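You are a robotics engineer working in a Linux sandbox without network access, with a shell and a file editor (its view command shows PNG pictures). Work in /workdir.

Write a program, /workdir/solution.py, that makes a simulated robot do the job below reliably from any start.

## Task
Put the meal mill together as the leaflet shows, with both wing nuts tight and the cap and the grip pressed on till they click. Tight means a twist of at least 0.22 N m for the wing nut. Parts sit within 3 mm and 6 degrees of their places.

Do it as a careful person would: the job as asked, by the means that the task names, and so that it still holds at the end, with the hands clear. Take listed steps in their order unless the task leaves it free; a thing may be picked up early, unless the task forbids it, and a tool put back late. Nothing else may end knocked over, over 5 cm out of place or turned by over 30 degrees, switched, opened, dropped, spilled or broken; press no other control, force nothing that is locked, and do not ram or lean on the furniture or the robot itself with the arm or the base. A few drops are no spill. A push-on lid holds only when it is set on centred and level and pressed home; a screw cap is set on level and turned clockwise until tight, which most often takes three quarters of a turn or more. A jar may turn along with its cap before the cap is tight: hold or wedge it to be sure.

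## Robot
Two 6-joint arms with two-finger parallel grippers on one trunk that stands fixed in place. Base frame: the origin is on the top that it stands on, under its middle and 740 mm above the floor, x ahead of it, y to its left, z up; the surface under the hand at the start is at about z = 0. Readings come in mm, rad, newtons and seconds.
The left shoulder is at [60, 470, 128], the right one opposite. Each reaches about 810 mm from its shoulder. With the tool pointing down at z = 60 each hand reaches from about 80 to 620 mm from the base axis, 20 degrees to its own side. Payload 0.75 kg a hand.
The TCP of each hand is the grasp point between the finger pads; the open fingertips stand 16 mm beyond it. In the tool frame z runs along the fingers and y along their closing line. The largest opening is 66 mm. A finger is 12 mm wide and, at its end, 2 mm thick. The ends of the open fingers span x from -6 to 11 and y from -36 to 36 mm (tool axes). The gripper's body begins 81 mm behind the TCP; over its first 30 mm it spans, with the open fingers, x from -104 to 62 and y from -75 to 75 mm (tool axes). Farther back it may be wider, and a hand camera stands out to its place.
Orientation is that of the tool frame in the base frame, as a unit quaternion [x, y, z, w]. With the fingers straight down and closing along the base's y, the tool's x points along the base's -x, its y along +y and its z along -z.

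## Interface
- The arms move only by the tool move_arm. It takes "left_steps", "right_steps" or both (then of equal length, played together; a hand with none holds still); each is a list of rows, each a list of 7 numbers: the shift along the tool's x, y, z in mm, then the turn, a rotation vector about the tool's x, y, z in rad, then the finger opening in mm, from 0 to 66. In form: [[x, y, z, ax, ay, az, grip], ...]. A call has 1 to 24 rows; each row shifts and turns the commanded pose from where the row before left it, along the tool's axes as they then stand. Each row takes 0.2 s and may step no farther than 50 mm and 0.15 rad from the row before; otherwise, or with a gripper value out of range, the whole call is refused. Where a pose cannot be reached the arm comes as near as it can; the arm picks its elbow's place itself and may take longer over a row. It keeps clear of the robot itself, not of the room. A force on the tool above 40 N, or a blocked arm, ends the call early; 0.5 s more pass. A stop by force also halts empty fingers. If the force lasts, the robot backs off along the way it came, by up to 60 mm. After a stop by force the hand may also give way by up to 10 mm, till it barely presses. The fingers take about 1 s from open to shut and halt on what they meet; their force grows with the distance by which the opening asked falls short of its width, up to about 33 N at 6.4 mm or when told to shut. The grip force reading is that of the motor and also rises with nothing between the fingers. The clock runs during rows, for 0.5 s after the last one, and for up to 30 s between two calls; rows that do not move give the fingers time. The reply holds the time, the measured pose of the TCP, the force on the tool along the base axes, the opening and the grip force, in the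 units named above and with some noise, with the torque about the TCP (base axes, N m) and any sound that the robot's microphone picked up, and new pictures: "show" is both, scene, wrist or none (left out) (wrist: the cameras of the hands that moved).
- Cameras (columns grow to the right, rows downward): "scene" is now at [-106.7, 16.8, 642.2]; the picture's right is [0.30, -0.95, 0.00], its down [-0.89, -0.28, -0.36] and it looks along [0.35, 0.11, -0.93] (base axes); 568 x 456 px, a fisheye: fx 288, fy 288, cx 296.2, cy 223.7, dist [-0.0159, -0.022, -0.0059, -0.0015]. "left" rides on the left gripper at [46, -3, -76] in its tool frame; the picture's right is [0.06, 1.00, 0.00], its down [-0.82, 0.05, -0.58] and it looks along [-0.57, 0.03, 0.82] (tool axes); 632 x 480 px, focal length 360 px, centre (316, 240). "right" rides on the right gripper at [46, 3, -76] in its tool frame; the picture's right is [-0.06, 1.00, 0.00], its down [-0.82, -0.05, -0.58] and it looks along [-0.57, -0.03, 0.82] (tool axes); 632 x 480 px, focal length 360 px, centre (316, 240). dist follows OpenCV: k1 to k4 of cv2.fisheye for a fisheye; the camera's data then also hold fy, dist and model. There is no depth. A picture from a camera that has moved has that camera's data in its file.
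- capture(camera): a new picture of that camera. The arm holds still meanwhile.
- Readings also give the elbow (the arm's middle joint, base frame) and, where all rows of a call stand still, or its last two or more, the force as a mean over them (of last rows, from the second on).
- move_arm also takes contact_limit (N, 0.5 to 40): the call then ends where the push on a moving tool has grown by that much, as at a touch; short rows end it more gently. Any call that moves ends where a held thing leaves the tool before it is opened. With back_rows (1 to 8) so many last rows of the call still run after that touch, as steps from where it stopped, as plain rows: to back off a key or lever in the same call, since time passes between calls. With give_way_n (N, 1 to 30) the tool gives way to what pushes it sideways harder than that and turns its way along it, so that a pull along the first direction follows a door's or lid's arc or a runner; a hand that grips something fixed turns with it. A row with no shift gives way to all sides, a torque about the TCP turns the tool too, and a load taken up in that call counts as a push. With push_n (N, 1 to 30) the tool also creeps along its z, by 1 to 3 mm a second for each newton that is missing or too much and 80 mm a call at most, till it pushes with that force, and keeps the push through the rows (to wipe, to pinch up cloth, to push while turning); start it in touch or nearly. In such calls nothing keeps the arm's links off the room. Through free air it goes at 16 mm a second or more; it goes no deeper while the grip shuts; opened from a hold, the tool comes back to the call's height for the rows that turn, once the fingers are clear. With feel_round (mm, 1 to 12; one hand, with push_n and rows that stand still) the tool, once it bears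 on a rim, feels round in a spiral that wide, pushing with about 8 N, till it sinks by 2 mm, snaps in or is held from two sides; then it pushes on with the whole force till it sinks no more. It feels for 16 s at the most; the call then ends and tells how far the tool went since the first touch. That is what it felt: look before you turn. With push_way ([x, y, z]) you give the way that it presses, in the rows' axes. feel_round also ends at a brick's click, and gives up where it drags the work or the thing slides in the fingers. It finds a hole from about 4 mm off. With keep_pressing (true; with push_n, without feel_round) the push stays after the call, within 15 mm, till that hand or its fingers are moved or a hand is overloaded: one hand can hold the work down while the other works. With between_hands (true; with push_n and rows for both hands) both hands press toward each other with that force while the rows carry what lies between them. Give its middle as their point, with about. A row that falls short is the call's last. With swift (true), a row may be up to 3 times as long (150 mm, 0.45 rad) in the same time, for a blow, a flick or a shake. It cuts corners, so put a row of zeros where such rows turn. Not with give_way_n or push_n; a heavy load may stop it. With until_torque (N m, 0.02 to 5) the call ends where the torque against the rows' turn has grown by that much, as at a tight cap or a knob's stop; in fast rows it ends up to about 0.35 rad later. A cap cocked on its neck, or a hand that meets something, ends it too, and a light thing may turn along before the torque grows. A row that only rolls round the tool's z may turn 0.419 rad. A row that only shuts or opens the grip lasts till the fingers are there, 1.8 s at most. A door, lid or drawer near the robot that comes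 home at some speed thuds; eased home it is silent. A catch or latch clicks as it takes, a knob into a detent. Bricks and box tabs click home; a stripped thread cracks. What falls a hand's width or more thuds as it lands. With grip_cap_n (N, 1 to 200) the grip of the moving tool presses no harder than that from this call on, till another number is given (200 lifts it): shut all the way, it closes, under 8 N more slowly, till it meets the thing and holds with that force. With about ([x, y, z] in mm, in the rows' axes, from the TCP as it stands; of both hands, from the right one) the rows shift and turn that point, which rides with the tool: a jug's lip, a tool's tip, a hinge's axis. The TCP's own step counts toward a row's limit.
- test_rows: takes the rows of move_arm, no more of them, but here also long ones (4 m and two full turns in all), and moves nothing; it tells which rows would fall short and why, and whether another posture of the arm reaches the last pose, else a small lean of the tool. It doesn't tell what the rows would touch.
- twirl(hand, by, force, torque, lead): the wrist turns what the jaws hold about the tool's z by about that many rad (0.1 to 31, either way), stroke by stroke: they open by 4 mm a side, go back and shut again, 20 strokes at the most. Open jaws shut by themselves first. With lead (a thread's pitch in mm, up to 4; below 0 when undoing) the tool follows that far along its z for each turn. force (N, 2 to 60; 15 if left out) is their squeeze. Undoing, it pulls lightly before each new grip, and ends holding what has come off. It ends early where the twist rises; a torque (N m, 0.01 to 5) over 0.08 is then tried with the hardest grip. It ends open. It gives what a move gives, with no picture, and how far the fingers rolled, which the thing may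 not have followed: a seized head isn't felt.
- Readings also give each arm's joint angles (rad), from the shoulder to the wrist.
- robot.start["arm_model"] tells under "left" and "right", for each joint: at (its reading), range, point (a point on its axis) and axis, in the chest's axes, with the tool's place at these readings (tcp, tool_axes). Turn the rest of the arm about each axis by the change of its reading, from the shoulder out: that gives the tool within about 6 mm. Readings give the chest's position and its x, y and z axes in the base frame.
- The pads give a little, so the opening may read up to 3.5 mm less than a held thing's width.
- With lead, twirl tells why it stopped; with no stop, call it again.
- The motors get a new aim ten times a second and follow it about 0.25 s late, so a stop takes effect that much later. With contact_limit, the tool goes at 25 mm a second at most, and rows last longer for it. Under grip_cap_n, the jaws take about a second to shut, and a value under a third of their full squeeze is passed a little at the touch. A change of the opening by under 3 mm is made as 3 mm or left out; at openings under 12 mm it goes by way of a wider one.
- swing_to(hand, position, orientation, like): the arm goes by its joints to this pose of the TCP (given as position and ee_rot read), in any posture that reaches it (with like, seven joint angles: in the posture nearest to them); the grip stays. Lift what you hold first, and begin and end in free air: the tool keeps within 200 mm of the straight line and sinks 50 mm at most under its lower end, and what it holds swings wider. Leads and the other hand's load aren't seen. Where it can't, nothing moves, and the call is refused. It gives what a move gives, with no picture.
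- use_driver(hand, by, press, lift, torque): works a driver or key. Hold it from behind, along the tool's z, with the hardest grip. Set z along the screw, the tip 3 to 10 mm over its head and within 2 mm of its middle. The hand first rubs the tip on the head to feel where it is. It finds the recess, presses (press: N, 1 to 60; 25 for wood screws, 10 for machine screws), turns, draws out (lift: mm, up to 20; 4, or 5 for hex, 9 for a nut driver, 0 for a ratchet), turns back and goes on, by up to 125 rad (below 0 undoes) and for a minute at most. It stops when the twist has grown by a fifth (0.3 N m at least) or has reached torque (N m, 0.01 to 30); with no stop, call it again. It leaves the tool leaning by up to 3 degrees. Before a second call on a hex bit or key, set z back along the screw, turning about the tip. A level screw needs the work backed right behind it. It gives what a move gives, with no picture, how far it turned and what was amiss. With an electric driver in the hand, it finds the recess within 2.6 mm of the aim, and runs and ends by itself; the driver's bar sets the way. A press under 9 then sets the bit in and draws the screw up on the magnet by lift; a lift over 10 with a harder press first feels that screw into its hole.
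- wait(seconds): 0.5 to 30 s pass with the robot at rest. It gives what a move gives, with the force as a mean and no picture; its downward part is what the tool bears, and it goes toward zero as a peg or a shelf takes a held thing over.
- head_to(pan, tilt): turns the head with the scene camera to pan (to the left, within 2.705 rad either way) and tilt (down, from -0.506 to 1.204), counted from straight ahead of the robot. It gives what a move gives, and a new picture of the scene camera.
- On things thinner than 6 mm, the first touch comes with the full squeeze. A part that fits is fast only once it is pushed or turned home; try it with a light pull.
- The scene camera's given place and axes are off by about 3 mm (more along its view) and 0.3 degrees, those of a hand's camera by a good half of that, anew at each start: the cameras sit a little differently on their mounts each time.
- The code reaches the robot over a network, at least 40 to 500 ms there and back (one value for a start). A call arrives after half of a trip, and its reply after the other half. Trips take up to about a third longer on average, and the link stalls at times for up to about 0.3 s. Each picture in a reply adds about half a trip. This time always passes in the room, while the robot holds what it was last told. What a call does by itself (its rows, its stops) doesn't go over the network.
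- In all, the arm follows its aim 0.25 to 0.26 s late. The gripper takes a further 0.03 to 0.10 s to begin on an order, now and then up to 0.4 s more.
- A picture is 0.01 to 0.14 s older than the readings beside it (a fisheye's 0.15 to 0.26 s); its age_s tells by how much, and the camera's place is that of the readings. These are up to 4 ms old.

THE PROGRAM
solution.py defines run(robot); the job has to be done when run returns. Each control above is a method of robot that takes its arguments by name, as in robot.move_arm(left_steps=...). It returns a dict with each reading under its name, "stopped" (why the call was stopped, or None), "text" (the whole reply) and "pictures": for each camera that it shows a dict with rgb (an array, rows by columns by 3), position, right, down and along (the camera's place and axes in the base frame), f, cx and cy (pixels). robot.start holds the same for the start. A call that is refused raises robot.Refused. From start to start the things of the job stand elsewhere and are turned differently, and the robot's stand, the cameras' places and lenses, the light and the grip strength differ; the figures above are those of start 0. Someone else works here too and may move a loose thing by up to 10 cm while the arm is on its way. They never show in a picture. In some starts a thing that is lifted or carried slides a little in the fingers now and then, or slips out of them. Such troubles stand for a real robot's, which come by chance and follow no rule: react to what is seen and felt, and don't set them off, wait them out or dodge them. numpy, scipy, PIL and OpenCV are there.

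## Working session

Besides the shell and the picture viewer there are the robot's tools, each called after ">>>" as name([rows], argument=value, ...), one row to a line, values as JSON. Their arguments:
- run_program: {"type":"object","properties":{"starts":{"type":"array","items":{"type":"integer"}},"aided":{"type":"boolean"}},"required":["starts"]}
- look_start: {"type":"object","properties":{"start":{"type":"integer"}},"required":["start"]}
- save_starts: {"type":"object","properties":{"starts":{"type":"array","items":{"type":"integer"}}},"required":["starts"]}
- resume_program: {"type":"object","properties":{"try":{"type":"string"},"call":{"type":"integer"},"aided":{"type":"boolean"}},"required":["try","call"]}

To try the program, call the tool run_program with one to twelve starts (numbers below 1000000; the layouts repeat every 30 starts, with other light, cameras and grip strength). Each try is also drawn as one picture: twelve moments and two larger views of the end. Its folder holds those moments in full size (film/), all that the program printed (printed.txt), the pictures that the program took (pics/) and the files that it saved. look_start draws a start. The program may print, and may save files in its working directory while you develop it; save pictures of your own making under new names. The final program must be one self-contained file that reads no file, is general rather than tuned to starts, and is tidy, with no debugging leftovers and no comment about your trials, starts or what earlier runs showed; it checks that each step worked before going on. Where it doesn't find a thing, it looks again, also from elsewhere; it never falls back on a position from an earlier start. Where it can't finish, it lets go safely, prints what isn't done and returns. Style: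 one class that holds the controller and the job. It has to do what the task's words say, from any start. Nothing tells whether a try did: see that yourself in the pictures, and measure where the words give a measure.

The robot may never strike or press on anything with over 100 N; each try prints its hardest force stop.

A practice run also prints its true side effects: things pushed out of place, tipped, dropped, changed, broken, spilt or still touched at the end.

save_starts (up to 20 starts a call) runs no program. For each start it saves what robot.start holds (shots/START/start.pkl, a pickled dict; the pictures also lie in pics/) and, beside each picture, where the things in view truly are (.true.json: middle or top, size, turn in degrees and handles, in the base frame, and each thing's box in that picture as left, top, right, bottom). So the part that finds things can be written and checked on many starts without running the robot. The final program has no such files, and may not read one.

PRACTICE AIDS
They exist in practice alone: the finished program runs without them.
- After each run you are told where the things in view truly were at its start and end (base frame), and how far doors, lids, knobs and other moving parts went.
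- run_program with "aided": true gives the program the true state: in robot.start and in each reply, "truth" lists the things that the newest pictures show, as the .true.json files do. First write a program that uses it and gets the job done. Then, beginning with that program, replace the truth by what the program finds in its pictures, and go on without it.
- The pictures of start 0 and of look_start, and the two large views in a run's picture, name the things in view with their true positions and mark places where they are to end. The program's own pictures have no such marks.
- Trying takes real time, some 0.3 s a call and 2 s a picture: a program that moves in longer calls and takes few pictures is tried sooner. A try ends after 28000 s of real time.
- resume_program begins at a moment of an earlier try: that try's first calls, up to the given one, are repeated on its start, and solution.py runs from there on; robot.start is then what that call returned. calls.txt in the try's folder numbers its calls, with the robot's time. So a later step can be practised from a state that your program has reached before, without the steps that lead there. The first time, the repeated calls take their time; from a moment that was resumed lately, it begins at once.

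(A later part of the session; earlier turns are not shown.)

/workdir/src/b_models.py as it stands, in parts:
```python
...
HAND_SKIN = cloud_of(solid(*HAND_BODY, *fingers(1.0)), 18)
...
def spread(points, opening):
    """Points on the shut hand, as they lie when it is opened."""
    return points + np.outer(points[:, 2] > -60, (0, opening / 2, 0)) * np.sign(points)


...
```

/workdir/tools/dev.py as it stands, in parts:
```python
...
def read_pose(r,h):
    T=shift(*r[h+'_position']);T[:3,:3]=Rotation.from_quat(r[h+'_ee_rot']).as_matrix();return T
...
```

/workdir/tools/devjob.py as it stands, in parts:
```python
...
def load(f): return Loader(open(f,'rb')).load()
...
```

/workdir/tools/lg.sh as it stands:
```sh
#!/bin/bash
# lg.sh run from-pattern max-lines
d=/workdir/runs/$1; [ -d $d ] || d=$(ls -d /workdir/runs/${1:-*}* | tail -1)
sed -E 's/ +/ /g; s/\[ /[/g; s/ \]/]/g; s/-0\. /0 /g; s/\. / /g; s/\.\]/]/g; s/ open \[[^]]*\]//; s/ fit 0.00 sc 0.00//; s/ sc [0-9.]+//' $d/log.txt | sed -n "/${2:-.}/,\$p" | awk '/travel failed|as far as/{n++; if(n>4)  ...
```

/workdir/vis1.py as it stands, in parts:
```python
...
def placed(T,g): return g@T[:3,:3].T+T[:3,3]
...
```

```bash
cd /workdir; W=200 tools/lg.sh 052_start204 "540 sighted" 30; cat > /tmp/pole.py <<'E'
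import sys;sys.path[:0]=['/workdir/tools']
from devjob import *
L=pickle.load(open('/workdir/runs/052_start204/calls.pkl','rb'))
for c in L:
    if 228<c['n']<292 and c['name']=='move_arm' and 'left_steps' in c['args']:
        r=c['reply'];P=read_pose(r,'left');A=c['aim']['left'];op=r['left_opening']
        def dist(T):
            S=placed(T,spread(HAND_SKIN,op));ax=np.c_[-10-60*(S[:,2]+10)/690,0*S[:,2]]
            d=norm(S[:,:2]-ax,axis=1);k=d.argmin();d0=norm(S[:,:2],axis=1);j=d0.argmin()
            b=spread(HAND_SKIN,op)[:,2]<-60;kb=np.where(b,d,999).argmin()
            return 'pole %.0f@%s body %.0f@%s axis %.0f@z%.0f'%(d[k],S[k].round(),d[kb],S[kb].round(),d0[j],S[j,2])
        print(c['n'],'SHORT' if 'as far' in r.get('text','') else 'STOP' if r['stopped'] else '     ',P[:3,3].round(),'read',dist(P),'| aim',dist(A),np.round(r['left_wrist_force']))
E
python /tmp/pole.py; cat /tmp/body5.py | head -40
```

```text
 540 sighted d=[0.2 -0.1 1.9] r=[-0.8 0 2.9] fit 0.55 [540]
 542 settled d=[0.3 -0.1 -0.1] r=[0 -0.3 -0.3] fit 0.55 
 551 hold moved 0.8 d=[0.6 -0.4 -0.4] r=[-0.6 0.1 0.1] fit 0.64 [551]
 551 gate 68/0 short 1.7 d=[-1.5 -2 -53] r=[-0.1 0.1 -0.4] fit 0.64 
 views [(-11, 1), (118, 18)] shaft lean [0.5 0.2] yaw 89 trim [-0.3 0.3 -1.2]
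 556 let go d=[-0.2 -0.6 -0.5] r=[0.1 0.1 3.4] fit 0.67 [554, 556]
 TRUE mill shaft [341 -30 150] y-171 t0 ; cone burr [340 -30 97] y9 t0
CHECKPOINT 3 call 556 real 1271 (robot 1038) clock 1665
CHECKPOINT end call 559 real 1282 (robot 1049) clock 1684
the cone burr has slipped out of the left hand
229       [ 62. 147. 159.] read pole 72@[ 14.  54. 254.] body 72@[ 14.  54. 254.] axis 56@z254 | aim pole 284@[240.  40. 347.] body 284@[240.  40. 347.] axis 242@z369 [-0. -1.  2.]
231       [-73. 183. 130.] read pole 98@[-50.  97. 240.] body 98@[-50.  97. 240.] axis 109@z240 | aim pole 71@[ 14.  53. 256.] body 71@[ 14.  53. 256.] axis 55@z256 [-1. -0.  3.]
233       [-72. 183. 128.] read pole 98@[-49.  96. 239.] body 98@[-49.  96. 239.] axis 108@z239 | aim pole 97@[-47.  95. 242.] body 97@[-47.  95. 242.] axis 106@z242 [-1.  0.  2.]
235       [  4. 165. 164.] read pole 159@[ 14. 154. 185.] body 163@[ 70. 127. 242.] axis 145@z242 | aim pole 97@[-49.  95. 246.] body 97@[-49.  95. 246.] axis 107@z246 [-2.  4. -1.]
236       [39. 57. 83.] read pole 76@[31. 60. 66.] body 83@[ 42.  41. 222.] axis 56@z222 | aim pole 154@[ 17. 148. 192.] body 162@[ 73. 122. 250.] axis 143@z250 [-3.  6.  1.]
237       [39. 56. 57.] read pole 74@[31. 58. 40.] body 81@[ 42.  41. 196.] axis 56@z196 | aim pole 73@[33. 53. 73.] body 84@[ 44.  38. 230.] axis 56@z230 [ 1. -1.  3.]
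238       [ 4. 67. 64.] read pole 55@[  9.  40. 203.] body 55@[  9.  40. 203.] axis 41@z203 | aim pole 68@[27. 56. 12.] body 75@[ 38.  39. 168.] axis 52@z168 [ 1. -1.  3.]
239       [-3. 69. 59.] read pole 52@[  3.  41. 198.] body 52@[  3.  41. 198.] axis 41@z198 | aim pole 50@[  6.  38. 175.] body 50@[  6.  38. 175.] axis 39@z175 [3. 2. 5.]
240       [  5.  68. 138.] read pole 60@[  9.  41. 277.] body 60@[  9.  41. 277.] axis 42@z277 | aim pole 46@[ -6.  41. 168.] body 46@[ -6.  41. 168.] axis 42@z168 [-2.  0. -6.]
242       [ 16. 153.  82.] read pole 71@[-16.  70. 193.] body 71@[-16.  70. 193.] axis 71@z193 | aim pole 53@[ 23.  26. 147.] body 58@[  8.  40. 268.] axis 34@z147 [ 1. -7. -1.]
244       [-89. 162. 164.] read pole 99@[-54.  97. 285.] body 99@[-54.  97. 285.] axis 111@z285 | aim pole 72@[-17.  71. 200.] body 72@[-17.  71. 200.] axis 73@z200 [ 4.  5. -2.]
245       [-92. 161.  92.] read pole 85@[-69.  75. 203.] body 85@[-69.  75. 203.] axis 101@z203 | aim pole 97@[-57.  95. 293.] body 97@[-57.  95. 293.] axis 110@z293 [2. 3. 0.]
247       [-92. 160.  91.] read pole 85@[-70.  74. 202.] body 85@[-70.  74. 202.] axis 100@z202 | aim pole 83@[-71.  72. 208.] body 83@[-71.  72. 208.] axis 99@z208 [0. 1. 1.]
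248       [ 10. 102.  99.] read pole 89@[ 19.  76. 189.] body 89@[ 19.  76. 189.] axis 78@z189 | aim pole 83@[-71.  72. 208.] body 83@[-71.  72. 208.] axis 99@z208 [-1. -5. -1.]
249       [ 10. 101.  74.] read pole 88@[ 20.  75. 164.] body 88@[ 20.  75. 164.] axis 78@z164 | aim pole 92@[ 23.  76. 197.] body 92@[ 23.  76. 197.] axis 79@z197 [-1. -1.  3.]
250       [ 7. 91. 53.] read pole 76@[ 17.  65. 143.] body 76@[ 17.  65. 143.] axis 67@z143 | aim pole 89@[ 23.  75. 165.] body 89@[ 23.  75. 165.] axis 78@z165 [1. 6. 2.]
252       [ 0. 79. 38.] read pole 63@[ 10.  54. 128.] body 63@[ 10.  54. 128.] axis 55@z128 | aim pole 71@[ 15.  60. 152.] body 71@[ 15.  60. 152.] axis 61@z152 [-0.  5.  2.]
253       [-3. 75. 32.] read pole 56@[  7.  49. 122.] body 56@[  7.  49. 122.] axis 49@z122 | aim pole 57@[  8.  48. 137.] body 57@[  8.  48. 137.] axis 48@z137 [1. 6. 1.]
254       [-3. 74. 30.] read pole 56@[  6.  49. 121.] body 56@[  6.  49. 121.] axis 49@z121 | aim pole 48@[  4.  41. 127.] body 48@[  4.  41. 127.] axis 41@z127 [0. 6. 2.]
255       [-3. 73. 30.] read pole 55@[  6.  47. 121.] body 55@[  6.  47. 121.] axis 48@z121 | aim pole 46@[  3.  39. 124.] body 46@[  3.  39. 124.] axis 39@z124 [1. 4. 1.]
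256       [-3. 73. 31.] read pole 55@[  6.  47. 121.] body 55@[  6.  47. 121.] axis 48@z121 | aim pole 46@[  3.  39. 124.] body 46@[  3.  39. 124.] axis 39@z124 [1. 5. 0.]
258 STOP [-6. 66. 23.] read pole 50@[  3.  44. 114.] body 50@[  3.  44. 114.] axis 44@z114 | aim pole 49@[  3.  40. 168.] body 49@[  3.  40. 168.] axis 40@z168 [-0. -1. -1.]
259       [-6. 66. 23.] read pole 50@[  3.  44. 114.] body 50@[  3.  44. 114.] axis 44@z114 | aim pole 50@[  3.  44. 114.] body 50@[  3.  44. 114.] axis 44@z114 [ 0. -0.  0.]
260       [-10.  66.  24.] read pole 48@[ -1.  44. 115.] body 48@[ -1.  44. 115.] axis 44@z115 | aim pole 54@[  8.  45. 126.] body 54@[  8.  45. 126.] axis 46@z126 [-1.  1.  0.]
261       [-4. 84. 42.] read pole 69@[  4.  64. 134.] body 69@[  4.  64. 134.] axis 64@z134 | aim pole 54@[  8.  45. 126.] body 54@[  8.  45. 126.] axis 46@z126 [-1. -7. -4.]
263       [-19. 151.  85.] read pole 97@[-28.  97. 179.] body 97@[-28.  97. 179.] axis 101@z179 | aim pole 67@[  4.  61. 144.] body 67@[  4.  61. 144.] axis 61@z144 [ 1.  1. -4.]
264       [ -6. 161.  97.] read pole 76@[-28.  76. 208.] body 76@[-28.  76. 208.] axis 77@z208 | aim pole 95@[-30.  95. 193.] body 95@[-30.  95. 193.] axis 99@z193 [ 1. -0. -4.]
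266       [113. 114. 206.] read pole 116@[ 39.  86. 324.] body 116@[ 39.  86. 324.] axis 95@z324 | aim pole 74@[-31.  74. 223.] body 74@[-31.  74. 223.] axis 75@z222 [-3.  6. -4.]
267       [116. 104. 129.] read pole 97@[ 49.  54. 243.] body 97@[ 49.  54. 243.] axis 72@z243 | aim pole 117@[ 40.  86. 332.] body 117@[ 40.  86. 332.] axis 95@z332 [-2.  5. -1.]
269       [116. 103. 130.] read pole 97@[ 49.  53. 244.] body 97@[ 49.  53. 244.] axis 72@z244 | aim pole 98@[ 50.  52. 251.] body 98@[ 50.  52. 251.] axis 72@z251 [-1.  3.  0.]
270       [ 56. 101. 130.] read pole 94@[ 23.  77. 231.] body 94@[ 23.  77. 231.] axis 76@z230 | aim pole 98@[ 50.  52. 251.] body 98@[ 50.  52. 251.] axis 72@z251 [ 3. -6. -0.]
271       [ 11. 101.  78.] read pole 87@[ 19.  75. 168.] body 87@[ 19.  75. 168.] axis 77@z168 | aim pole 94@[ 19.  79. 240.] body 94@[ 19.  79. 240.] axis 76@z238 [1. 6. 0.]
272       [ 9. 99. 75.] read pole 85@[ 18.  73. 165.] body 85@[ 18.  73. 165.] axis 75@z165 | aim pole 82@[ 17.  70. 176.] body 82@[ 17.  70. 176.] axis 72@z176 [0. 5. 0.]
273       [ 2. 88. 56.] read pole 71@[ 11.  62. 146.] body 71@[ 11.  62. 146.] axis 63@z146 | aim pole 80@[ 16.  69. 173.] body 80@[ 16.  69. 173.] axis 70@z173 [0. 5. 1.]
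275       [-1. 79. 39.] read pole 61@[  7.  53. 129.] body 61@[  7.  53. 129.] axis 54@z129 | aim pole 66@[  9.  57. 153.] body 66@[  9.  57. 153.] axis 58@z153 [1. 6. 2.]
276       [-1. 78. 39.] read pole 60@[  8.  53. 129.] body 60@[  8.  53. 129.] axis 53@z129 | aim pole 54@[  4.  48. 136.] body 54@[  4.  48. 136.] axis 48@z136 [1. 6. 2.]
277       [-1. 78. 39.] read pole 60@[  7.  52. 129.] body 60@[  7.  52. 129.] axis 52@z129 | aim pole 47@[ -0.  41. 126.] body 47@[ -0.  41. 126.] axis 41@z126 [0. 6. 2.]
278       [-4. 76. 31.] read pole 55@[  3.  49. 121.] body 55@[  3.  49. 121.] axis 50@z121 | aim pole 47@[ -0.  41. 126.] body 47@[ -0.  41. 126.] axis 41@z126 [1. 6. 1.]
279       [-5. 74. 31.] read pole 54@[  3.  48. 121.] body 54@[  3.  48. 121.] axis 49@z121 | aim pole 42@[ -3.  38. 117.] body 42@[ -3.  38. 117.] axis 38@z117 [1. 4. 2.]
280       [-5. 74. 31.] read pole 54@[  3.  48. 121.] body 54@[  3.  48. 121.] axis 48@z121 | aim pole 42@[ -3.  38. 117.] body 42@[ -3.  38. 117.] axis 38@z117 [1. 5. 1.]
283       [-6. 72. 30.] read pole 53@[  3.  47. 121.] body 53@[  3.  47. 121.] axis 47@z121 | aim pole 48@[ -2.  44. 121.] body 48@[ -2.  44. 121.] axis 44@z121 [ 5. 18. 16.]
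284       [-13.  70.  28.] read pole 61@[-32.  59.  58.] body 66@[ 14.  56. 117.] axis 58@z117 | aim pole 115@[  1. 112. 147.] body 115@[  1. 112. 147.] axis 102@z188 [-5.  9. 18.]
286       [106. 222.  82.] read pole 199@[127. 131. 138.] body 199@[127. 131. 138.] axis 183@z138 | aim pole 64@[-13.  64. 100.] body 64@[-13.  64. 100.] axis 65@z100 [ 1. -1.  0.]
287       [106. 223.  62.] read pole 198@[128. 131. 118.] body 198@[128. 131. 118.] axis 183@z118 | aim pole 201@[128. 132. 139.] body 201@[128. 132. 139.] axis 184@z139 [ 1. -1.  1.]
289       [ 96. 231.  40.] read pole 172@[ 89. 132. 121.] body 172@[ 89. 132. 121.] axis 159@z121 | aim pole 199@[128. 132. 121.] body 199@[128. 132. 121.] axis 184@z121 [ 2. -6. -3.]
290       [100. 231.  31.] read pole 174@[ 92. 132. 111.] body 174@[ 92. 132. 111.] axis 161@z111 | aim pole 172@[ 88. 132. 128.] body 172@[ 88. 132. 128.] axis 159@z128 [-1. -2.  1.]
291       [101. 231.  30.] read pole 175@[ 94. 133. 111.] body 175@[ 94. 133. 111.] axis 162@z111 | aim pole 176@[ 96. 133. 112.] body 176@[ 96. 133. 112.] axis 164@z112 [-1. -2.  1.]
import sys;sys.path[:0]=['/workdir/tools']
from devjob import *
np.set_printoptions(suppress=True,linewidth=220,precision=1)
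B,OK=pickle.load(open('/tmp/bound.pkl','rb'))
def groups(o): return [cloud_of(solid(*fingers(o)),14)]+[cloud_of(solid(b),14) for b in HAND_BODY]
G={o:groups(o) for o in (10,66)}
gid={o:np.concatenate([np.full(len(g),i) for i,g in enumerate(G[o])]) for o in G};GP={o:np.concatenate(G[o]) for o in G}
def prep(b):
    h,T,o=b[:3];q=backward(h,T);el=links(h,q)[0][:3,3]-SHOULDER[h];P=placed(T,GP[o])-SHOULDER[h]
    keep=norm(P[:,:2],axis=1)<230;P=P[keep];g=gid[o][keep]
    s=np.clip(P@el/(el@el),0,1);du=norm(P-s[:,None]*el,axis=1)
    return P,g,du,s*306,placed(rz(-SIDE[h]*q[0]),P),q,GP[o][keep]
D=[prep(b) for b in B];E=[prep(b) for b in OK]
def parts(x,d):
    P,g,du,s,Pt,q,_=d;off=np.r_[0,x[5:9]][g]
    v=np.c_[norm(P[:,:2],axis=1)-x[0],P[:,2]-x[1]]
    f=norm(np.maximum(v,0),axis=1)+np.minimum(v.max(1),0)-x[2]
    return np.array([f+off,du-x[3]+off])
def gapf(x,d): return parts(x,d).min(initial=99)
def res(x): return np.r_[[gapf(x,d) for d in D],[min(0,gapf(x,d)) for d in E]]
x=np.array([100,-52,13,46,0,0,0,0,0.])
r=least_squares(res,x,loss='soft_l1',f_scale=2,x_scale=5);print(r.x)
e=res(r.x);print(np.percentile(e[:len(D)],[1,5,25,50,75,95,99]),np.percentile(e[len(D):],[0,1,5]))
C={}
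for d,v in zip(D,e):
    p=parts(r.x,d);k,i=np.unravel_index(p.argmin(),p.shape);C.setdefault((int(k),int(d[1][i])),[]).append(v)
    if v>14: print(round(v),k,d[1][i],d[6][i],d[0][i],d[5].round(2).tolist())
for k in sorted(C): print(k,len(C[k]),np.percentile(C[k],[5,50,95]))
bad,good=pickle.load(open('/tmp/body.pkl','rb'))
out=[]
for b in bad:
    if b[5]<=9 and b[6]<0.11:
        o=int(b[4]);G[o]=groups(o);gid[o]=np.concatenate([np.full(len(g),i) for i,g in enumerate(G[o])]);GP[o]=np.concatenate(G[o])
        out.append(gapf(r.x,prep((b[2],forward(b[2],b[3]),o)))+b[5])
print(np.array(out).round())
```

```bash
cd /workdir; ls; ls build | tail -20; wc -l src/*; grep -n "FEET" -r src | head -20; grep -n "def pass_gate" -A60 src/g_work.py
```

```text
__pycache__
build
cfg.json
ex
lib0.py
lib1.py
mill_d.pkl
mills.pkl
pics
ramp_out.pkl
runs
shots
solution.py
src
start0
tools
view
vis1.py
solution.py
solution_038.py
solution_038_ran.py
solution_040.py
solution_045.py
solution_049.py
src_029
src_030
src_031
src_032
src_032pre
src_036
src_036b
src_037
src_040
src_045
src_049
   262 src/a_geo.py
    68 src/b_models.py
   149 src/b_parts.py
   442 src/c_see.py
   330 src/d_job.py
   407 src/e_look.py
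   194 src/f_plan.py
   787 src/g_work.py
  2639 total
src/d_job.py:215:        return np.concatenate([*clouds, FEET_CLOUD]).astype(np.float32)
src/e_look.py:261:            view.open = view.clear * ~cover(view, Record(kind=Record(mesh=FEET), pose=np.eye(4)))
src/b_models.py:64:FEET = solid(rod((-10, 0, -10), (-70, 0, 680), 42), lathe((52, 0), (52, 55), (0, 55)),
src/b_models.py:68:FEET_CLOUD = cloud_of(FEET, 10)
328:    def pass_gate(self, step, move, gate):
329-        """Leads the load through a gate, and from the last one on to its seat. Returns whether it got there."""
330-        hand, load, last = move.hand, self.arms[move.hand].load, gate == step.gates[-1]
331-        past = move.drop + step.click if last else gate - 9
332-        for attempt in range(4):
333-            if gate != step.gates[0] and not attempt:
334-                self.advance(step, move, gate + 3, 14)
335-            elif not self.aim_at(step, move, gate):
336-                break
337-            for wiggles in range(2):
338-                if wiggles:
339-                    self.wiggle(step, move, 1.5 + 0.5 * attempt)
340-                if self.advance(step, move, max(gate - 9, past - step.beyond), 5) and past < gate - 9:
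341-                    self.advance(step, move, past - step.beyond, 10)
342-                self.check_hold(hand)
343-                short = self.ahead(step, move) - past
344-                self.report('gate %d/%d short %.1f' % (gate, wiggles, short), load, self.before_seat(step, move, gate))
345-                if short < -5.5 or self.astray(step, move) > 6 or load.fit < 0.25:
346-                    break
347-                if short < (4 if past < gate - 9 else min(3, gate - 4 - past)):
348-                    self.lead_shaft()
349-                    return True
350-            back = max(8, gate + 6 - self.ahead(step, move))
351-            self.straight(hand, shift(*(-back * self.way_of(step))) @ self.pose_at(hand), 3, touching=True)
352-        return False
353-
354-    def seat_error(self, step, move, thing, sides):
355-        """Finds a part that was let go on the mill. Returns how far it stands off its seat."""
356-        sigma, screens = (1, 1, 3, 0.02, 0.02, 0.1), self.seated_parts()
357-        thing.pose = self.before_seat(step, move, 0) @ step.rest
358-        views = self.sight(move.hand, middle_of(thing), thing, sides)
359-        best = thing.fit + 0.08, thing.fit, thing.pose
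360-        for distance in range(0, int(step.gates[0]) + 8, 6) if thing.fit < 0.62 else ():
361-            thing.pose = self.before_seat(step, move, distance) @ step.rest
362-            if thing.kind.order in (2, 4) and thing.name != 'bridge':
363-                best_turn(views, thing)
364-            refine(views, [thing], [loose(thing, sigma)], (9, 5, 3, 2), screens)
365-            best = max(best, (thing.fit, thing.fit, thing.pose), key=lambda trial: trial[0])
366-        _, thing.fit, thing.pose = best
367-        home = self.before_seat(step, move, 0) @ step.rest
368-        self.report('let go', thing, home)
369-        tilt = norm(np.cross(home[:3, 2], thing.pose[:3, 2]))
370-        return max((home - thing.pose)[:3, 3] @ self.way_of(step), tilt * (50 if thing.name == 'bridge' else 25))
371-
372-    def recover(self, thing):
373-        """Looks on the table for a part that was lost. Returns whether it is found."""
374-        self.forget(thing)
375-        for everywhere in (False, True, False, True):
376-            self.search(thing.name, everywhere)
377-            for other in self.all_named(thing.name):
378-                if not (other.seated or other.sure):
379-                    self.inspect(other)
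380-            if thing.name not in self.missing() and all(other.sure for other in self.all_named(thing.name)):
381-                return True
382-        return False
383-
384-    def insert(self, step, move):
385-        """Brings the load to its seat and lets go of it there. Returns whether it sits there."""
386-        hand, arm = move.hand, self.arms[move.hand]
387-        thing, first = arm.load, step.gates[0]
388-        entry = shift(z=30 * step.way[0]) @ self.tool_for(step, move, step.entry)
```

```bash
cd /workdir; cat src/b_models.py; cat src/d_job.py
```

```text
# -------------------------------------------------------------------------- the hand

FINGER = ((-30, -15.2, 18.1, 2.8, 19.6), (16, -1.3, 8.5, -0.4, 1.3))      # z, x from, to, y from, to
PINCH = shift(3, 0, 9)
FINGER_ROOT = ((-75, -24, 24, 4, 24), (-44, -27, 27, 3, 24), (-30, -18, 19, 2.8, 20))
HAND_BOXES = ((-22, 22, -76, 76, -108, -75), (20, 66, -13, 13, -92, -66), (-105, -25, -28, 28, -138, -91),
              (-33, 33, -32, 32, -235, -81))


def finger_loft(sections, opening, side=1, grow=0.0):
    return capped(*(rectangle(x0 - grow, x1 + grow,
                              *sorted(side * (opening / 2 + y) for y in (y0 - grow, y1 + grow)),
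                              z + grow * (z > 0)) for z, x0, x1, y0, y1 in sections))


def fingers(opening, grow=0.0, sections=FINGER_ROOT[:2] + FINGER):
    return [finger_loft(sections, opening, side, grow) for side in (-1, 1)]


def planes_of(lofts):
    """The bounding planes of each loft's convex hull, as one padded array."""
    planes = [np.unique(ConvexHull(loft.reshape(-1, 3)).equations.round(6), axis=0) for loft in lofts]
    return np.array([np.resize(p, (max(map(len, planes)), 4)) for p in planes], np.float32)


HAND_BODY = [box(*size) for size in HAND_BOXES]
BODY_PLANES = planes_of(HAND_BODY)
FINGER_PLANES = planes_of([finger_loft(FINGER, 0), finger_loft(FINGER_ROOT, 0)])
HAND_CLOUD = cloud_of(solid(*HAND_BODY, *fingers(FULL_OPENING)), 10)
HAND_SKIN = cloud_of(solid(*HAND_BODY, *fingers(1.0)), 18)
HAND_CORNERS = np.unique(np.concatenate([loft[1:-1].reshape(-1, 3) for loft in (*HAND_BODY, *fingers(1.0))]), axis=0)


def spread(points, opening):
    """Points on the shut hand, as they lie when it is opened."""
    return points + np.outer(points[:, 2] > -60, (0, opening / 2, 0)) * np.sign(points)


def within(points, low, high):
    """The points that lie inside a box."""
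    (x, y, z), low, high = points.T, np.float32(low), np.float32(high)
    return points.take(np.flatnonzero((x > low[0]) & (x < high[0]) & (y > low[1]) & (y < high[1])
                                      & (z > low[2]) & (z < high[2])), axis=0)


def gap(points, planes):
    """The least distance, or somewhat less, of any of the points from any of the hulls."""
    if not len(points):
        return np.inf
    flat = planes.reshape(-1, 4)
    return float((flat[:, :3] @ points.T + flat[:, 3:]).reshape(*planes.shape[:2], -1).max(1).min())


def rod(start, end, radius):
    """The loft of a rod of the robot."""
    axis = unit(np.subtract(end, start))
    u = unit(np.cross(axis, (0.3, 0.5, 0.8)))
    ring = circle(radius, 0, int(radius / 2))[:, :2] @ [u, np.cross(axis, u)]
    return np.linspace(start, end, int(norm(np.subtract(end, start)) / 14) + 2)[:, None] + ring


FEET = solid(rod((-10, 0, -10), (-70, 0, 680), 42), lathe((52, 0), (52, 55), (0, 55)),
             *(loft + shoulder * (1, 1, 0) for shoulder in SHOULDER.values() for loft in (
                 lathe((112, 0), (112, 14), (72, 16), (72, 85), (60, 90), (60, 165), (0, 165)),
                 box(-190, -70, -50, 50, 0, 70))))
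FEET_CLOUD = cloud_of(FEET, 10)


# --------------------------------------------------------------------------- the job

DOWN = np.array([0.0, 0.0, -1.0])
ROOM_HIGH = np.array([395.0, 740.0, 2000.0])
WORK_AREA = np.array(list(product(range(-320, 321, 40), range(-500, 501, 40), [10])), float)
SHELVES = {'mill': (74, 84, 8.0), 'block': (35, 55, 26.0), 'board': (50, 50, 12.0), 'rest': (28, 51, 12.0)}
KEEP_OUT_RADIUS, KEEP_OUT_TOP = 120.0, 93.0
SLACK = 1.0
BRIDGE_TOP = 194.7
THREAD_PITCH = 1.25
SNUG_TURN = 5.75 * 2 * pi
FORK_PLAY = 0.73
ROLL_RANGE = 2.8
DROOP = shift(12) @ ry(radians(6.5)) @ shift(-12)


def stage(name, base, seat, gates, entry=None, way=DOWN, drop=2.0, order=None, nose=(0, 0, 0), click=0.0, slew=0.0,
          beyond=0.0, rest=np.eye(4)):
    """One part's place in the frame of its base, and the way in.

    Gates are the distances before the seat at which its nose has to find a close fit, and
    entry is where it is still clear of everything. Where it sticks, it is turned to and fro
    by slew. It may be let go drop mm before the seat, or is led against a stop by aiming
    beyond it, or has to be pressed for its last click mm. Once let go, it moves by rest.
    """
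    return Record(name=name, base=base, seat=seat, gates=gates, entry=entry or gates[0] + 24, way=np.array(way),
                  drop=drop, order=order or KINDS[name].order, nose=nose, click=click, slew=slew, beyond=beyond,
                  rest=rest)


STAGES = [
    stage('pan', 'mill', shift(-18.5, 0, 8.5) @ rz(-pi / 2), (89,), 104, (1.0, 0, 0), 0, nose=(0, 45, 34), beyond=6),
    stage('shaft', 'mill', shift(z=52), (22,), 57, nose=(0, 0, 38)),
    stage('cone burr', 'shaft', shift(z=28), (168, 138, 68), drop=20, slew=0.2),
    stage('worm', 'shaft', shift(z=62), (134, 104, 34), drop=12, slew=0.2),
    stage('ring burr', 'mill', shift(z=80) @ rz(pi / 2), (15,), 195, drop=6, slew=0.06),
    stage('hopper', 'mill', shift(z=99), (50, 10), 176, nose=(0, 0, 66), slew=0.02),
    stage('spacer', 'mill', shift(0, POST, 164.7), (43.5,)),
    stage('spacer', 'mill', shift(0, -POST, 164.7), (43.5,)),
    stage('bridge', 'mill', shift(z=184.7), (63.5, 23.5), slew=0.02),
    stage('bush', 'shaft', shift(z=132.7), (63.5, 33.5, 10)),
    stage('wing nut', 'mill', shift(0, POST, 202.5), (5.5,), 30, drop=0.5, order=ROUND, beyond=2.5),
    stage('wing nut', 'mill', shift(0, -POST, 202.5), (5.5,), 30, drop=0.5, order=ROUND, beyond=2.5),
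    stage('setting ring', 'shaft', shift(z=154.7), (41.5, 11.5)),
    stage('crank', 'shaft', shift(z=168.7), (27.5, 14.5), order=4, slew=0.14, rest=DROOP),
    stage('grip', 'crank', shift(CRANK_ARM, 0, 14), (31,), drop=0, click=5),
    stage('cap', 'shaft', shift(z=184), (12,), drop=0, click=4),
]
CRANK_STAGE = STAGES[-3]


def is_tight(twists):
    """Whether the twists read in small steps, in N m, show a tight nut. Some 0.1 N m is the wrist's friction."""
    return max(twists, default=0) > 0.5 or sum(twist > 0.38 for twist in twists) > 16


class Assembler:
    """Controls both arms and does the job."""

    def __init__(self, robot):
        self.robot = robot
        self.random = np.random.default_rng(0)
        self.things = []
        self.sightings = []
        self.misses = []
        self.failures = []
        self.doubts = Counter()
        self.clicked = False
        self.jolted = False
        self.table_colour = {}
        self.mill = None
        self.floor = 215.0
        self.arms = {}
        for hand in SIDE:
            read = reading_pose(robot.start, hand)
            lens = inv(read) @ camera_pose(robot.start['pictures'][hand])
            self.arms[hand] = Record(
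                given_lens=lens, lens=lens, base=np.eye(4), offsets=np.zeros(6), mount=np.eye(4), trim=np.eye(4),
                aim=read, trust=0, joints=backward(hand, read), goal=None, stance=None, later=[],
                way=np.zeros(6), lag=np.zeros(6), borne=np.zeros(6), view=None, move=None,
                order=FULL_OPENING, opening=robot.start[hand + '_opening'], load=None, held=None, width=0.0,
                rest=backward(hand, shift(250, -450 * SIDE[hand], 330) @ pointing(0.3 * SIDE[hand], 0)))

    # ------------------------------------------------------------------------ moving

    def pose_at(self, hand, joints=None):
        """The true pose of the tool at these joint readings, or at the present ones."""
        arm = self.arms[hand]
        joints = arm.joints if joints is None else joints
        return arm.base @ forward(hand, joints + arm.offsets) @ arm.mount @ arm.trim

    def joints_for(self, hand, pose):
        arm = self.arms[hand]
        return backward(hand, inv(arm.base) @ pose @ inv(arm.mount @ arm.trim)) - arm.offsets

    def listen(self, reply):
        heard = reply.get('heard') or ''
        self.clicked |= 'click' in heard or 'snap' in heard
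        self.jolted |= 'thud' in heard
        return reply

    def note(self, reply):
        """Takes in the readings of a reply."""
        self.reply = self.listen(reply)
        for hand, arm in self.arms.items():
            joints = backward(hand, reading_pose(reply, hand))
            arm.joints = np.where(np.isnan(joints), arm.joints, joints)
            arm.opening = reply[hand + '_opening']
            if arm.load is not None:
                arm.load.pose = self.pose_at(hand) @ arm.held

    def send(self, hand, aims, **options):
        """Commands a row for each aim. Returns whether all of them were carried out."""
        arm, poses = self.arms[hand], [self.arms[hand].aim]
        for aim in aims:
            step = step_of(inv(poses[-1]) @ aim)
            poses += list(between(poses[-1], aim, int(max(norm(step[:3]) / 49, norm(step[3:]) / 0.148)) + 1))
        for first in range(0, len(poses) - 1, 24):
            batch = np.array(poses[first:first + 25])
            rows = [[*step, float(arm.order)] for step in step_of(inv(batch[:-1]) @ batch[1:]).tolist()]
            reply = self.robot.move_arm(**{hand + '_steps': rows}, **options)
            self.note(reply)
            short = reply['stopped'] or 'as far as the arm can' in reply['text']
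            arm.aim, arm.trust = batch[-1], 0 if short else arm.trust - len(rows)
            if reply['stopped']:
                # From a stop till its next swing, the robot makes up for the arm's sag by itself.
                arm.aim, arm.borne = reading_pose(reply, hand), arm.borne + arm.lag
                arm.lag, arm.way = np.zeros((2, 6))
            if arm.load is not None and ('left the tool' in reply['text'] or arm.opening < arm.width / 2 - 2):
                name, arm.load = arm.load.name, None
                raise InterruptedError(f'the {name} has slipped out of the {hand} hand')
            if short:
                return False
        return True

    def regain(self, hand):
        """Makes the arm's commanded pose a known one, by a swing to where it stands.

        It is trusted for some hundred rows, in which their small errors add up.
        """
        arm = self.arms[hand]
        lag = np.clip(arm.lag + arm.borne, -0.015, 0.015)
        joints = np.clip(arm.joints + lag, JOINT_LOW - JOINT_SPARE, JOINT_HIGH + JOINT_SPARE)
        aim = forward(hand, joints)
        with suppress(self.robot.Refused):
            self.note(self.robot.swing_to(hand=hand, position=aim[:3, 3].tolist(),
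                                          orientation=Rotation.from_matrix(aim[:3, :3]).as_quat().tolist(),
                                          like=np.insert(joints, 2, 0).tolist()))
            arm.aim, arm.trust, arm.lag = aim, 500, lag
            arm.borne, arm.way = np.zeros((2, 6))

    def follow(self, hand, path, touching=False, onward=False, **options):
        """Leads the joints along a path, allowing for their sag and for their friction.

        An onward path begins where the last one was to end, so a push is kept up.
        """
        arm, aims = self.arms[hand], []
        last, run = arm.goal if onward else arm.joints, np.zeros(6)
        for joints in path:
            change, last = joints - last, joints
            arm.way = np.clip(arm.way + change / 0.002, -1, 1)
            run = np.where(run * change < 0, 0, run) + change
            aims.append(joints + arm.lag + JOINT_FRICTION * arm.way)
        aims = np.clip(aims, JOINT_LOW - JOINT_SPARE - 0.02, JOINT_HIGH + JOINT_SPARE)
        done = self.send(hand, forward(hand, aims), **options)
        arm.goal = last if done else arm.joints
        if done and not touching:
            arm.lag = np.clip(arm.lag + 0.8 * (abs(run) > 0.005) * (last - arm.joints), -0.05, 0.05)
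        return done

    def straight(self, hand, pose, pace=10.0, **options):
        """Moves the tool along a straight line, by about pace mm a row."""
        start = self.pose_at(hand, self.arms[hand].goal if options.get('onward') else None)
        step = step_of(inv(start) @ pose)
        count = int(max(norm(step[:3]), 200 * norm(step[3:])) / pace) + 1
        path = self.joints_for(hand, between(start, pose, count))
        path = path[np.cumsum(joint_room(path) < -JOINT_SPARE) == 0]
        return len(path) > 0 and self.follow(hand, path, **options) and len(path) == count

    def error_from(self, hand, pose, way=DOWN):
        """How far the tool is from a pose; an error along way counts half."""
        error = step_of(inv(pose) @ self.pose_at(hand))
        offset = pose[:3, :3] @ error[:3]
        return max(norm(np.cross(offset, way)), abs(offset @ way) / 2, norm(error[3:]) * 45)

    def settle(self, hand, pose, way=DOWN, back=7.0, tolerance=0.6, tries=5):
        """Brings the tool exactly to a pose, with all joints arriving as if it went on along way."""
        goal = self.joints_for(hand, pose)
        before = self.joints_for(hand, shift(*(-back * way)) @ pose)
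        if min(joint_room(goal), joint_room(before)) < -JOINT_SPARE:
            return np.inf
        before -= 0.007 * np.where(goal > before, 1, -1)
        arm, error = self.arms[hand], np.inf
        for _ in range(tries):
            lead, lag, last = int(norm((before - arm.joints) * JOINT_LEVER) / 15) + 2, arm.lag, error
            self.follow(hand, [*np.linspace(arm.joints, before, lead)[1:], before, *np.linspace(before, goal, 6)[1:]])
            error = self.error_from(hand, pose, way)
            if error > max(2.5, 0.8 * last):
                arm.lag = lag
                break
            if error < tolerance:
                break
        return error

    def open_to(self, hand, opening, **options):
        arm = self.arms[hand]
        arm.order = float(np.clip(opening, 0, FULL_OPENING))
        self.send(hand, [arm.aim] * 2, **options)

    def fixtures(self, without=()):
        """Points on all that stands still."""
        clouds = [placed(t.pose, t.kind.cloud) for t in self.things if not any(t is w for w in without)]
        return np.concatenate([*clouds, FEET_CLOUD]).astype(np.float32)

    def arm_rods(self, hand, joints):
        elbow, wrist, _ = (frame[:3, 3] for frame in links(hand, joints + self.arms[hand].offsets))
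        return rod(elbow, wrist, 36), rod(SHOULDER[hand], elbow, 45)

    def arm_cloud(self, hand, joints):
        rods = [loft.reshape(-1, 3) for loft in self.arm_rods(hand, joints)]
        return np.concatenate([placed(self.pose_at(hand, joints), HAND_CLOUD), *rods]).astype(np.float32)

    def arm_mesh(self, hand):
        arm, tool = self.arms[hand], self.pose_at(hand)
        return solid(*(placed(tool, loft) for loft in (*fingers(arm.opening, 1.5), *HAND_BODY)),
                     *(loft[[0, -1]] for loft in self.arm_rods(hand, arm.joints)))

    def obstacles(self, hand):
        """Points on all that this hand could hit."""
        other = OTHER[hand]
        return np.r_[self.fixtures([self.arms[hand].load]), self.arm_cloud(other, self.arms[other].joints)]

    def clearance(self, hand, joints, points, opening=None, floor=0.0, enough=40.0, laden=True):
        """The least gap between the arm, at these joints, and the points, the table or the walls."""
        arm = self.arms[hand]
        opening = arm.order if opening is None else opening
        elbow, wrist, tool = links(hand, joints + arm.offsets)
        elbow, wrist, tool = elbow[:3, 3], wrist[:3, 3], arm.base @ tool @ arm.mount
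        corners = placed(tool, spread(HAND_CORNERS, opening))
        laden = laden and arm.load is not None
        if laden:
            load = box_corners(arm.load.kind.mesh.corners)
            corners = np.r_[corners, placed(tool @ arm.held, load)]
        reach = np.r_[corners, [wrist, elbow]] - self.mill.pose[:3, 3]
        gaps = [enough, corners[:, 2].min() - max(floor, self.floor), (ROOM_HIGH - reach).min()]
        if norm((corners - SHOULDER[hand])[:, :2], axis=1).min() < KEEP_OUT_RADIUS + enough + 25:
            # The robot keeps the hand, as it reads it, out of a cylinder round the arm's foot.
            skin = placed(forward(hand, joints), spread(HAND_SKIN, opening))
            gaps.append(np.maximum(norm((skin - SHOULDER[hand])[:, :2], axis=1) - KEEP_OUT_RADIUS,
                                   skin[:, 2] - KEEP_OUT_TOP).min())
        near = within(points, corners.min(0) - enough, corners.max(0) + enough)
        if laden:
            inside = placed(inv(tool @ arm.held), near)
            gaps.append(np.maximum(load.min(0) - inside, inside - load.max(0)).max(1).min(initial=enough))
        near = ((near - tool[:3, 3]) @ tool[:3, :3]).astype(np.float32)
        gaps.append(gap(within(near, (-107 - enough, -999, -999), (68 + enough, 999, enough - 64)), BODY_PLANES) - 2)
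        near[:, 1] = abs(near[:, 1]) - opening / 2
        gaps.append(gap(within(near, np.array([-27, 0, -75]) - enough, np.array([27, 24, 16]) + enough), FINGER_PLANES))
        for start, end, radius in ((wrist, elbow, 40), (elbow, 0.6 * elbow + 0.4 * SHOULDER[hand], 44)):
            near = within(points, np.minimum(start, end) - radius - enough, np.maximum(start, end) + radius + enough)
            near = near - start
            share = np.clip(near @ (end - start) / norm(end - start) ** 2, 0, 1)
            gaps.append(norm(near - share[:, None] * (end - start), axis=1).min(initial=99) - radius)
        return min(gaps)

    def route(self, hand, goal, margin):
        """Joint positions by which the arm gets to goal without touching anything, if there are any."""
        arm, points = self.arms[hand], self.obstacles(hand)
        ends = np.array([arm.joints, goal])
        end_gaps = np.array([self.clearance(hand, q, points, enough=margin + 3) for q in ends])
        end_spots = forward(hand, ends)[:, :3, 3]

        def free(joints):
            away = norm(end_spots - forward(hand, joints)[:3, 3], axis=1)
            need = min(margin, (end_gaps - 3 + 0.12 * away).min())
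            return self.clearance(hand, joints, points, enough=margin) >= need

        nodes = [arm.rest]
        for end in ends:
            pose = self.pose_at(hand, end)
            nodes += [self.joints_for(hand, shift(z=rise) @ pose @ shift(z=-back))
                      for rise, back in ((25, 0), (60, 0), (130, 0), (0, 40), (40, 70))]
            nodes += [end - (0, lift, bend, 0, 0, 0)
                      for lift, bend in ((0.15, 0), (0.35, 0), (0.7, 0), (0.6, -0.4), (0.2, 0.5))]
        for extra in (0, 25, 60, 120):
            mixes = self.random.uniform(size=(extra, 6))
            nodes += list(ends[0] * mixes + ends[1] * (1 - mixes) - (0, 0.4, 0, 0, 0, 0)
                          + self.random.normal(size=(extra, 6)) * 0.35)
            nodes = [q for q in nodes if joint_room(q) > 0 and free(q)]
            graph = np.array([*ends, *nodes])
            lengths = norm((graph[:, None] - graph) * JOINT_LEVER, axis=2) + 30
            tested = set()
            while True:
                total, before = dijkstra(lengths, indices=1, return_predecessors=True)
                if np.isinf(total[0]):
                    break
                chain = [0]
                while chain[-1] != 1:
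                    chain.append(before[chain[-1]])
                for a, b in zip(chain, chain[1:]):
                    if (a, b) not in tested:
                        tested.add((a, b))
                        steps = np.linspace(graph[a], graph[b], int(lengths[a, b] / 20) + 2)[1:-1]
                        if not all(free(q) for q in self.random.permutation(steps)):
                            lengths[a, b] = lengths[b, a] = 0
                            break
                else:
                    return list(graph[chain])
        return []

    def travel(self, hand, goal, margin=25.0):
        """Takes the arm through free air to the joint position goal."""
        if joint_room(goal) < -JOINT_SPARE:
            return False
        if self.arms[hand].trust <= 0:
            self.regain(hand)
        route = self.route(hand, goal, margin) or self.route(hand, goal, margin / 2.5)
        path = []
        for first, last in zip(route, route[1:]):
            count = int(norm((last - first) * JOINT_LEVER) / 32) + 3
            path += [first + (last - first) * (1 - np.cos(pi * (i + 1) / count)) / 2 for i in range(count)]
        self.arms[hand].trim = np.eye(4)
        return bool(path) and self.follow(hand, path)

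    def park(self, hand):
        arm = self.arms[hand]
        if abs(arm.joints - arm.rest).max() > 0.1:
            self.travel(hand, arm.rest)
```

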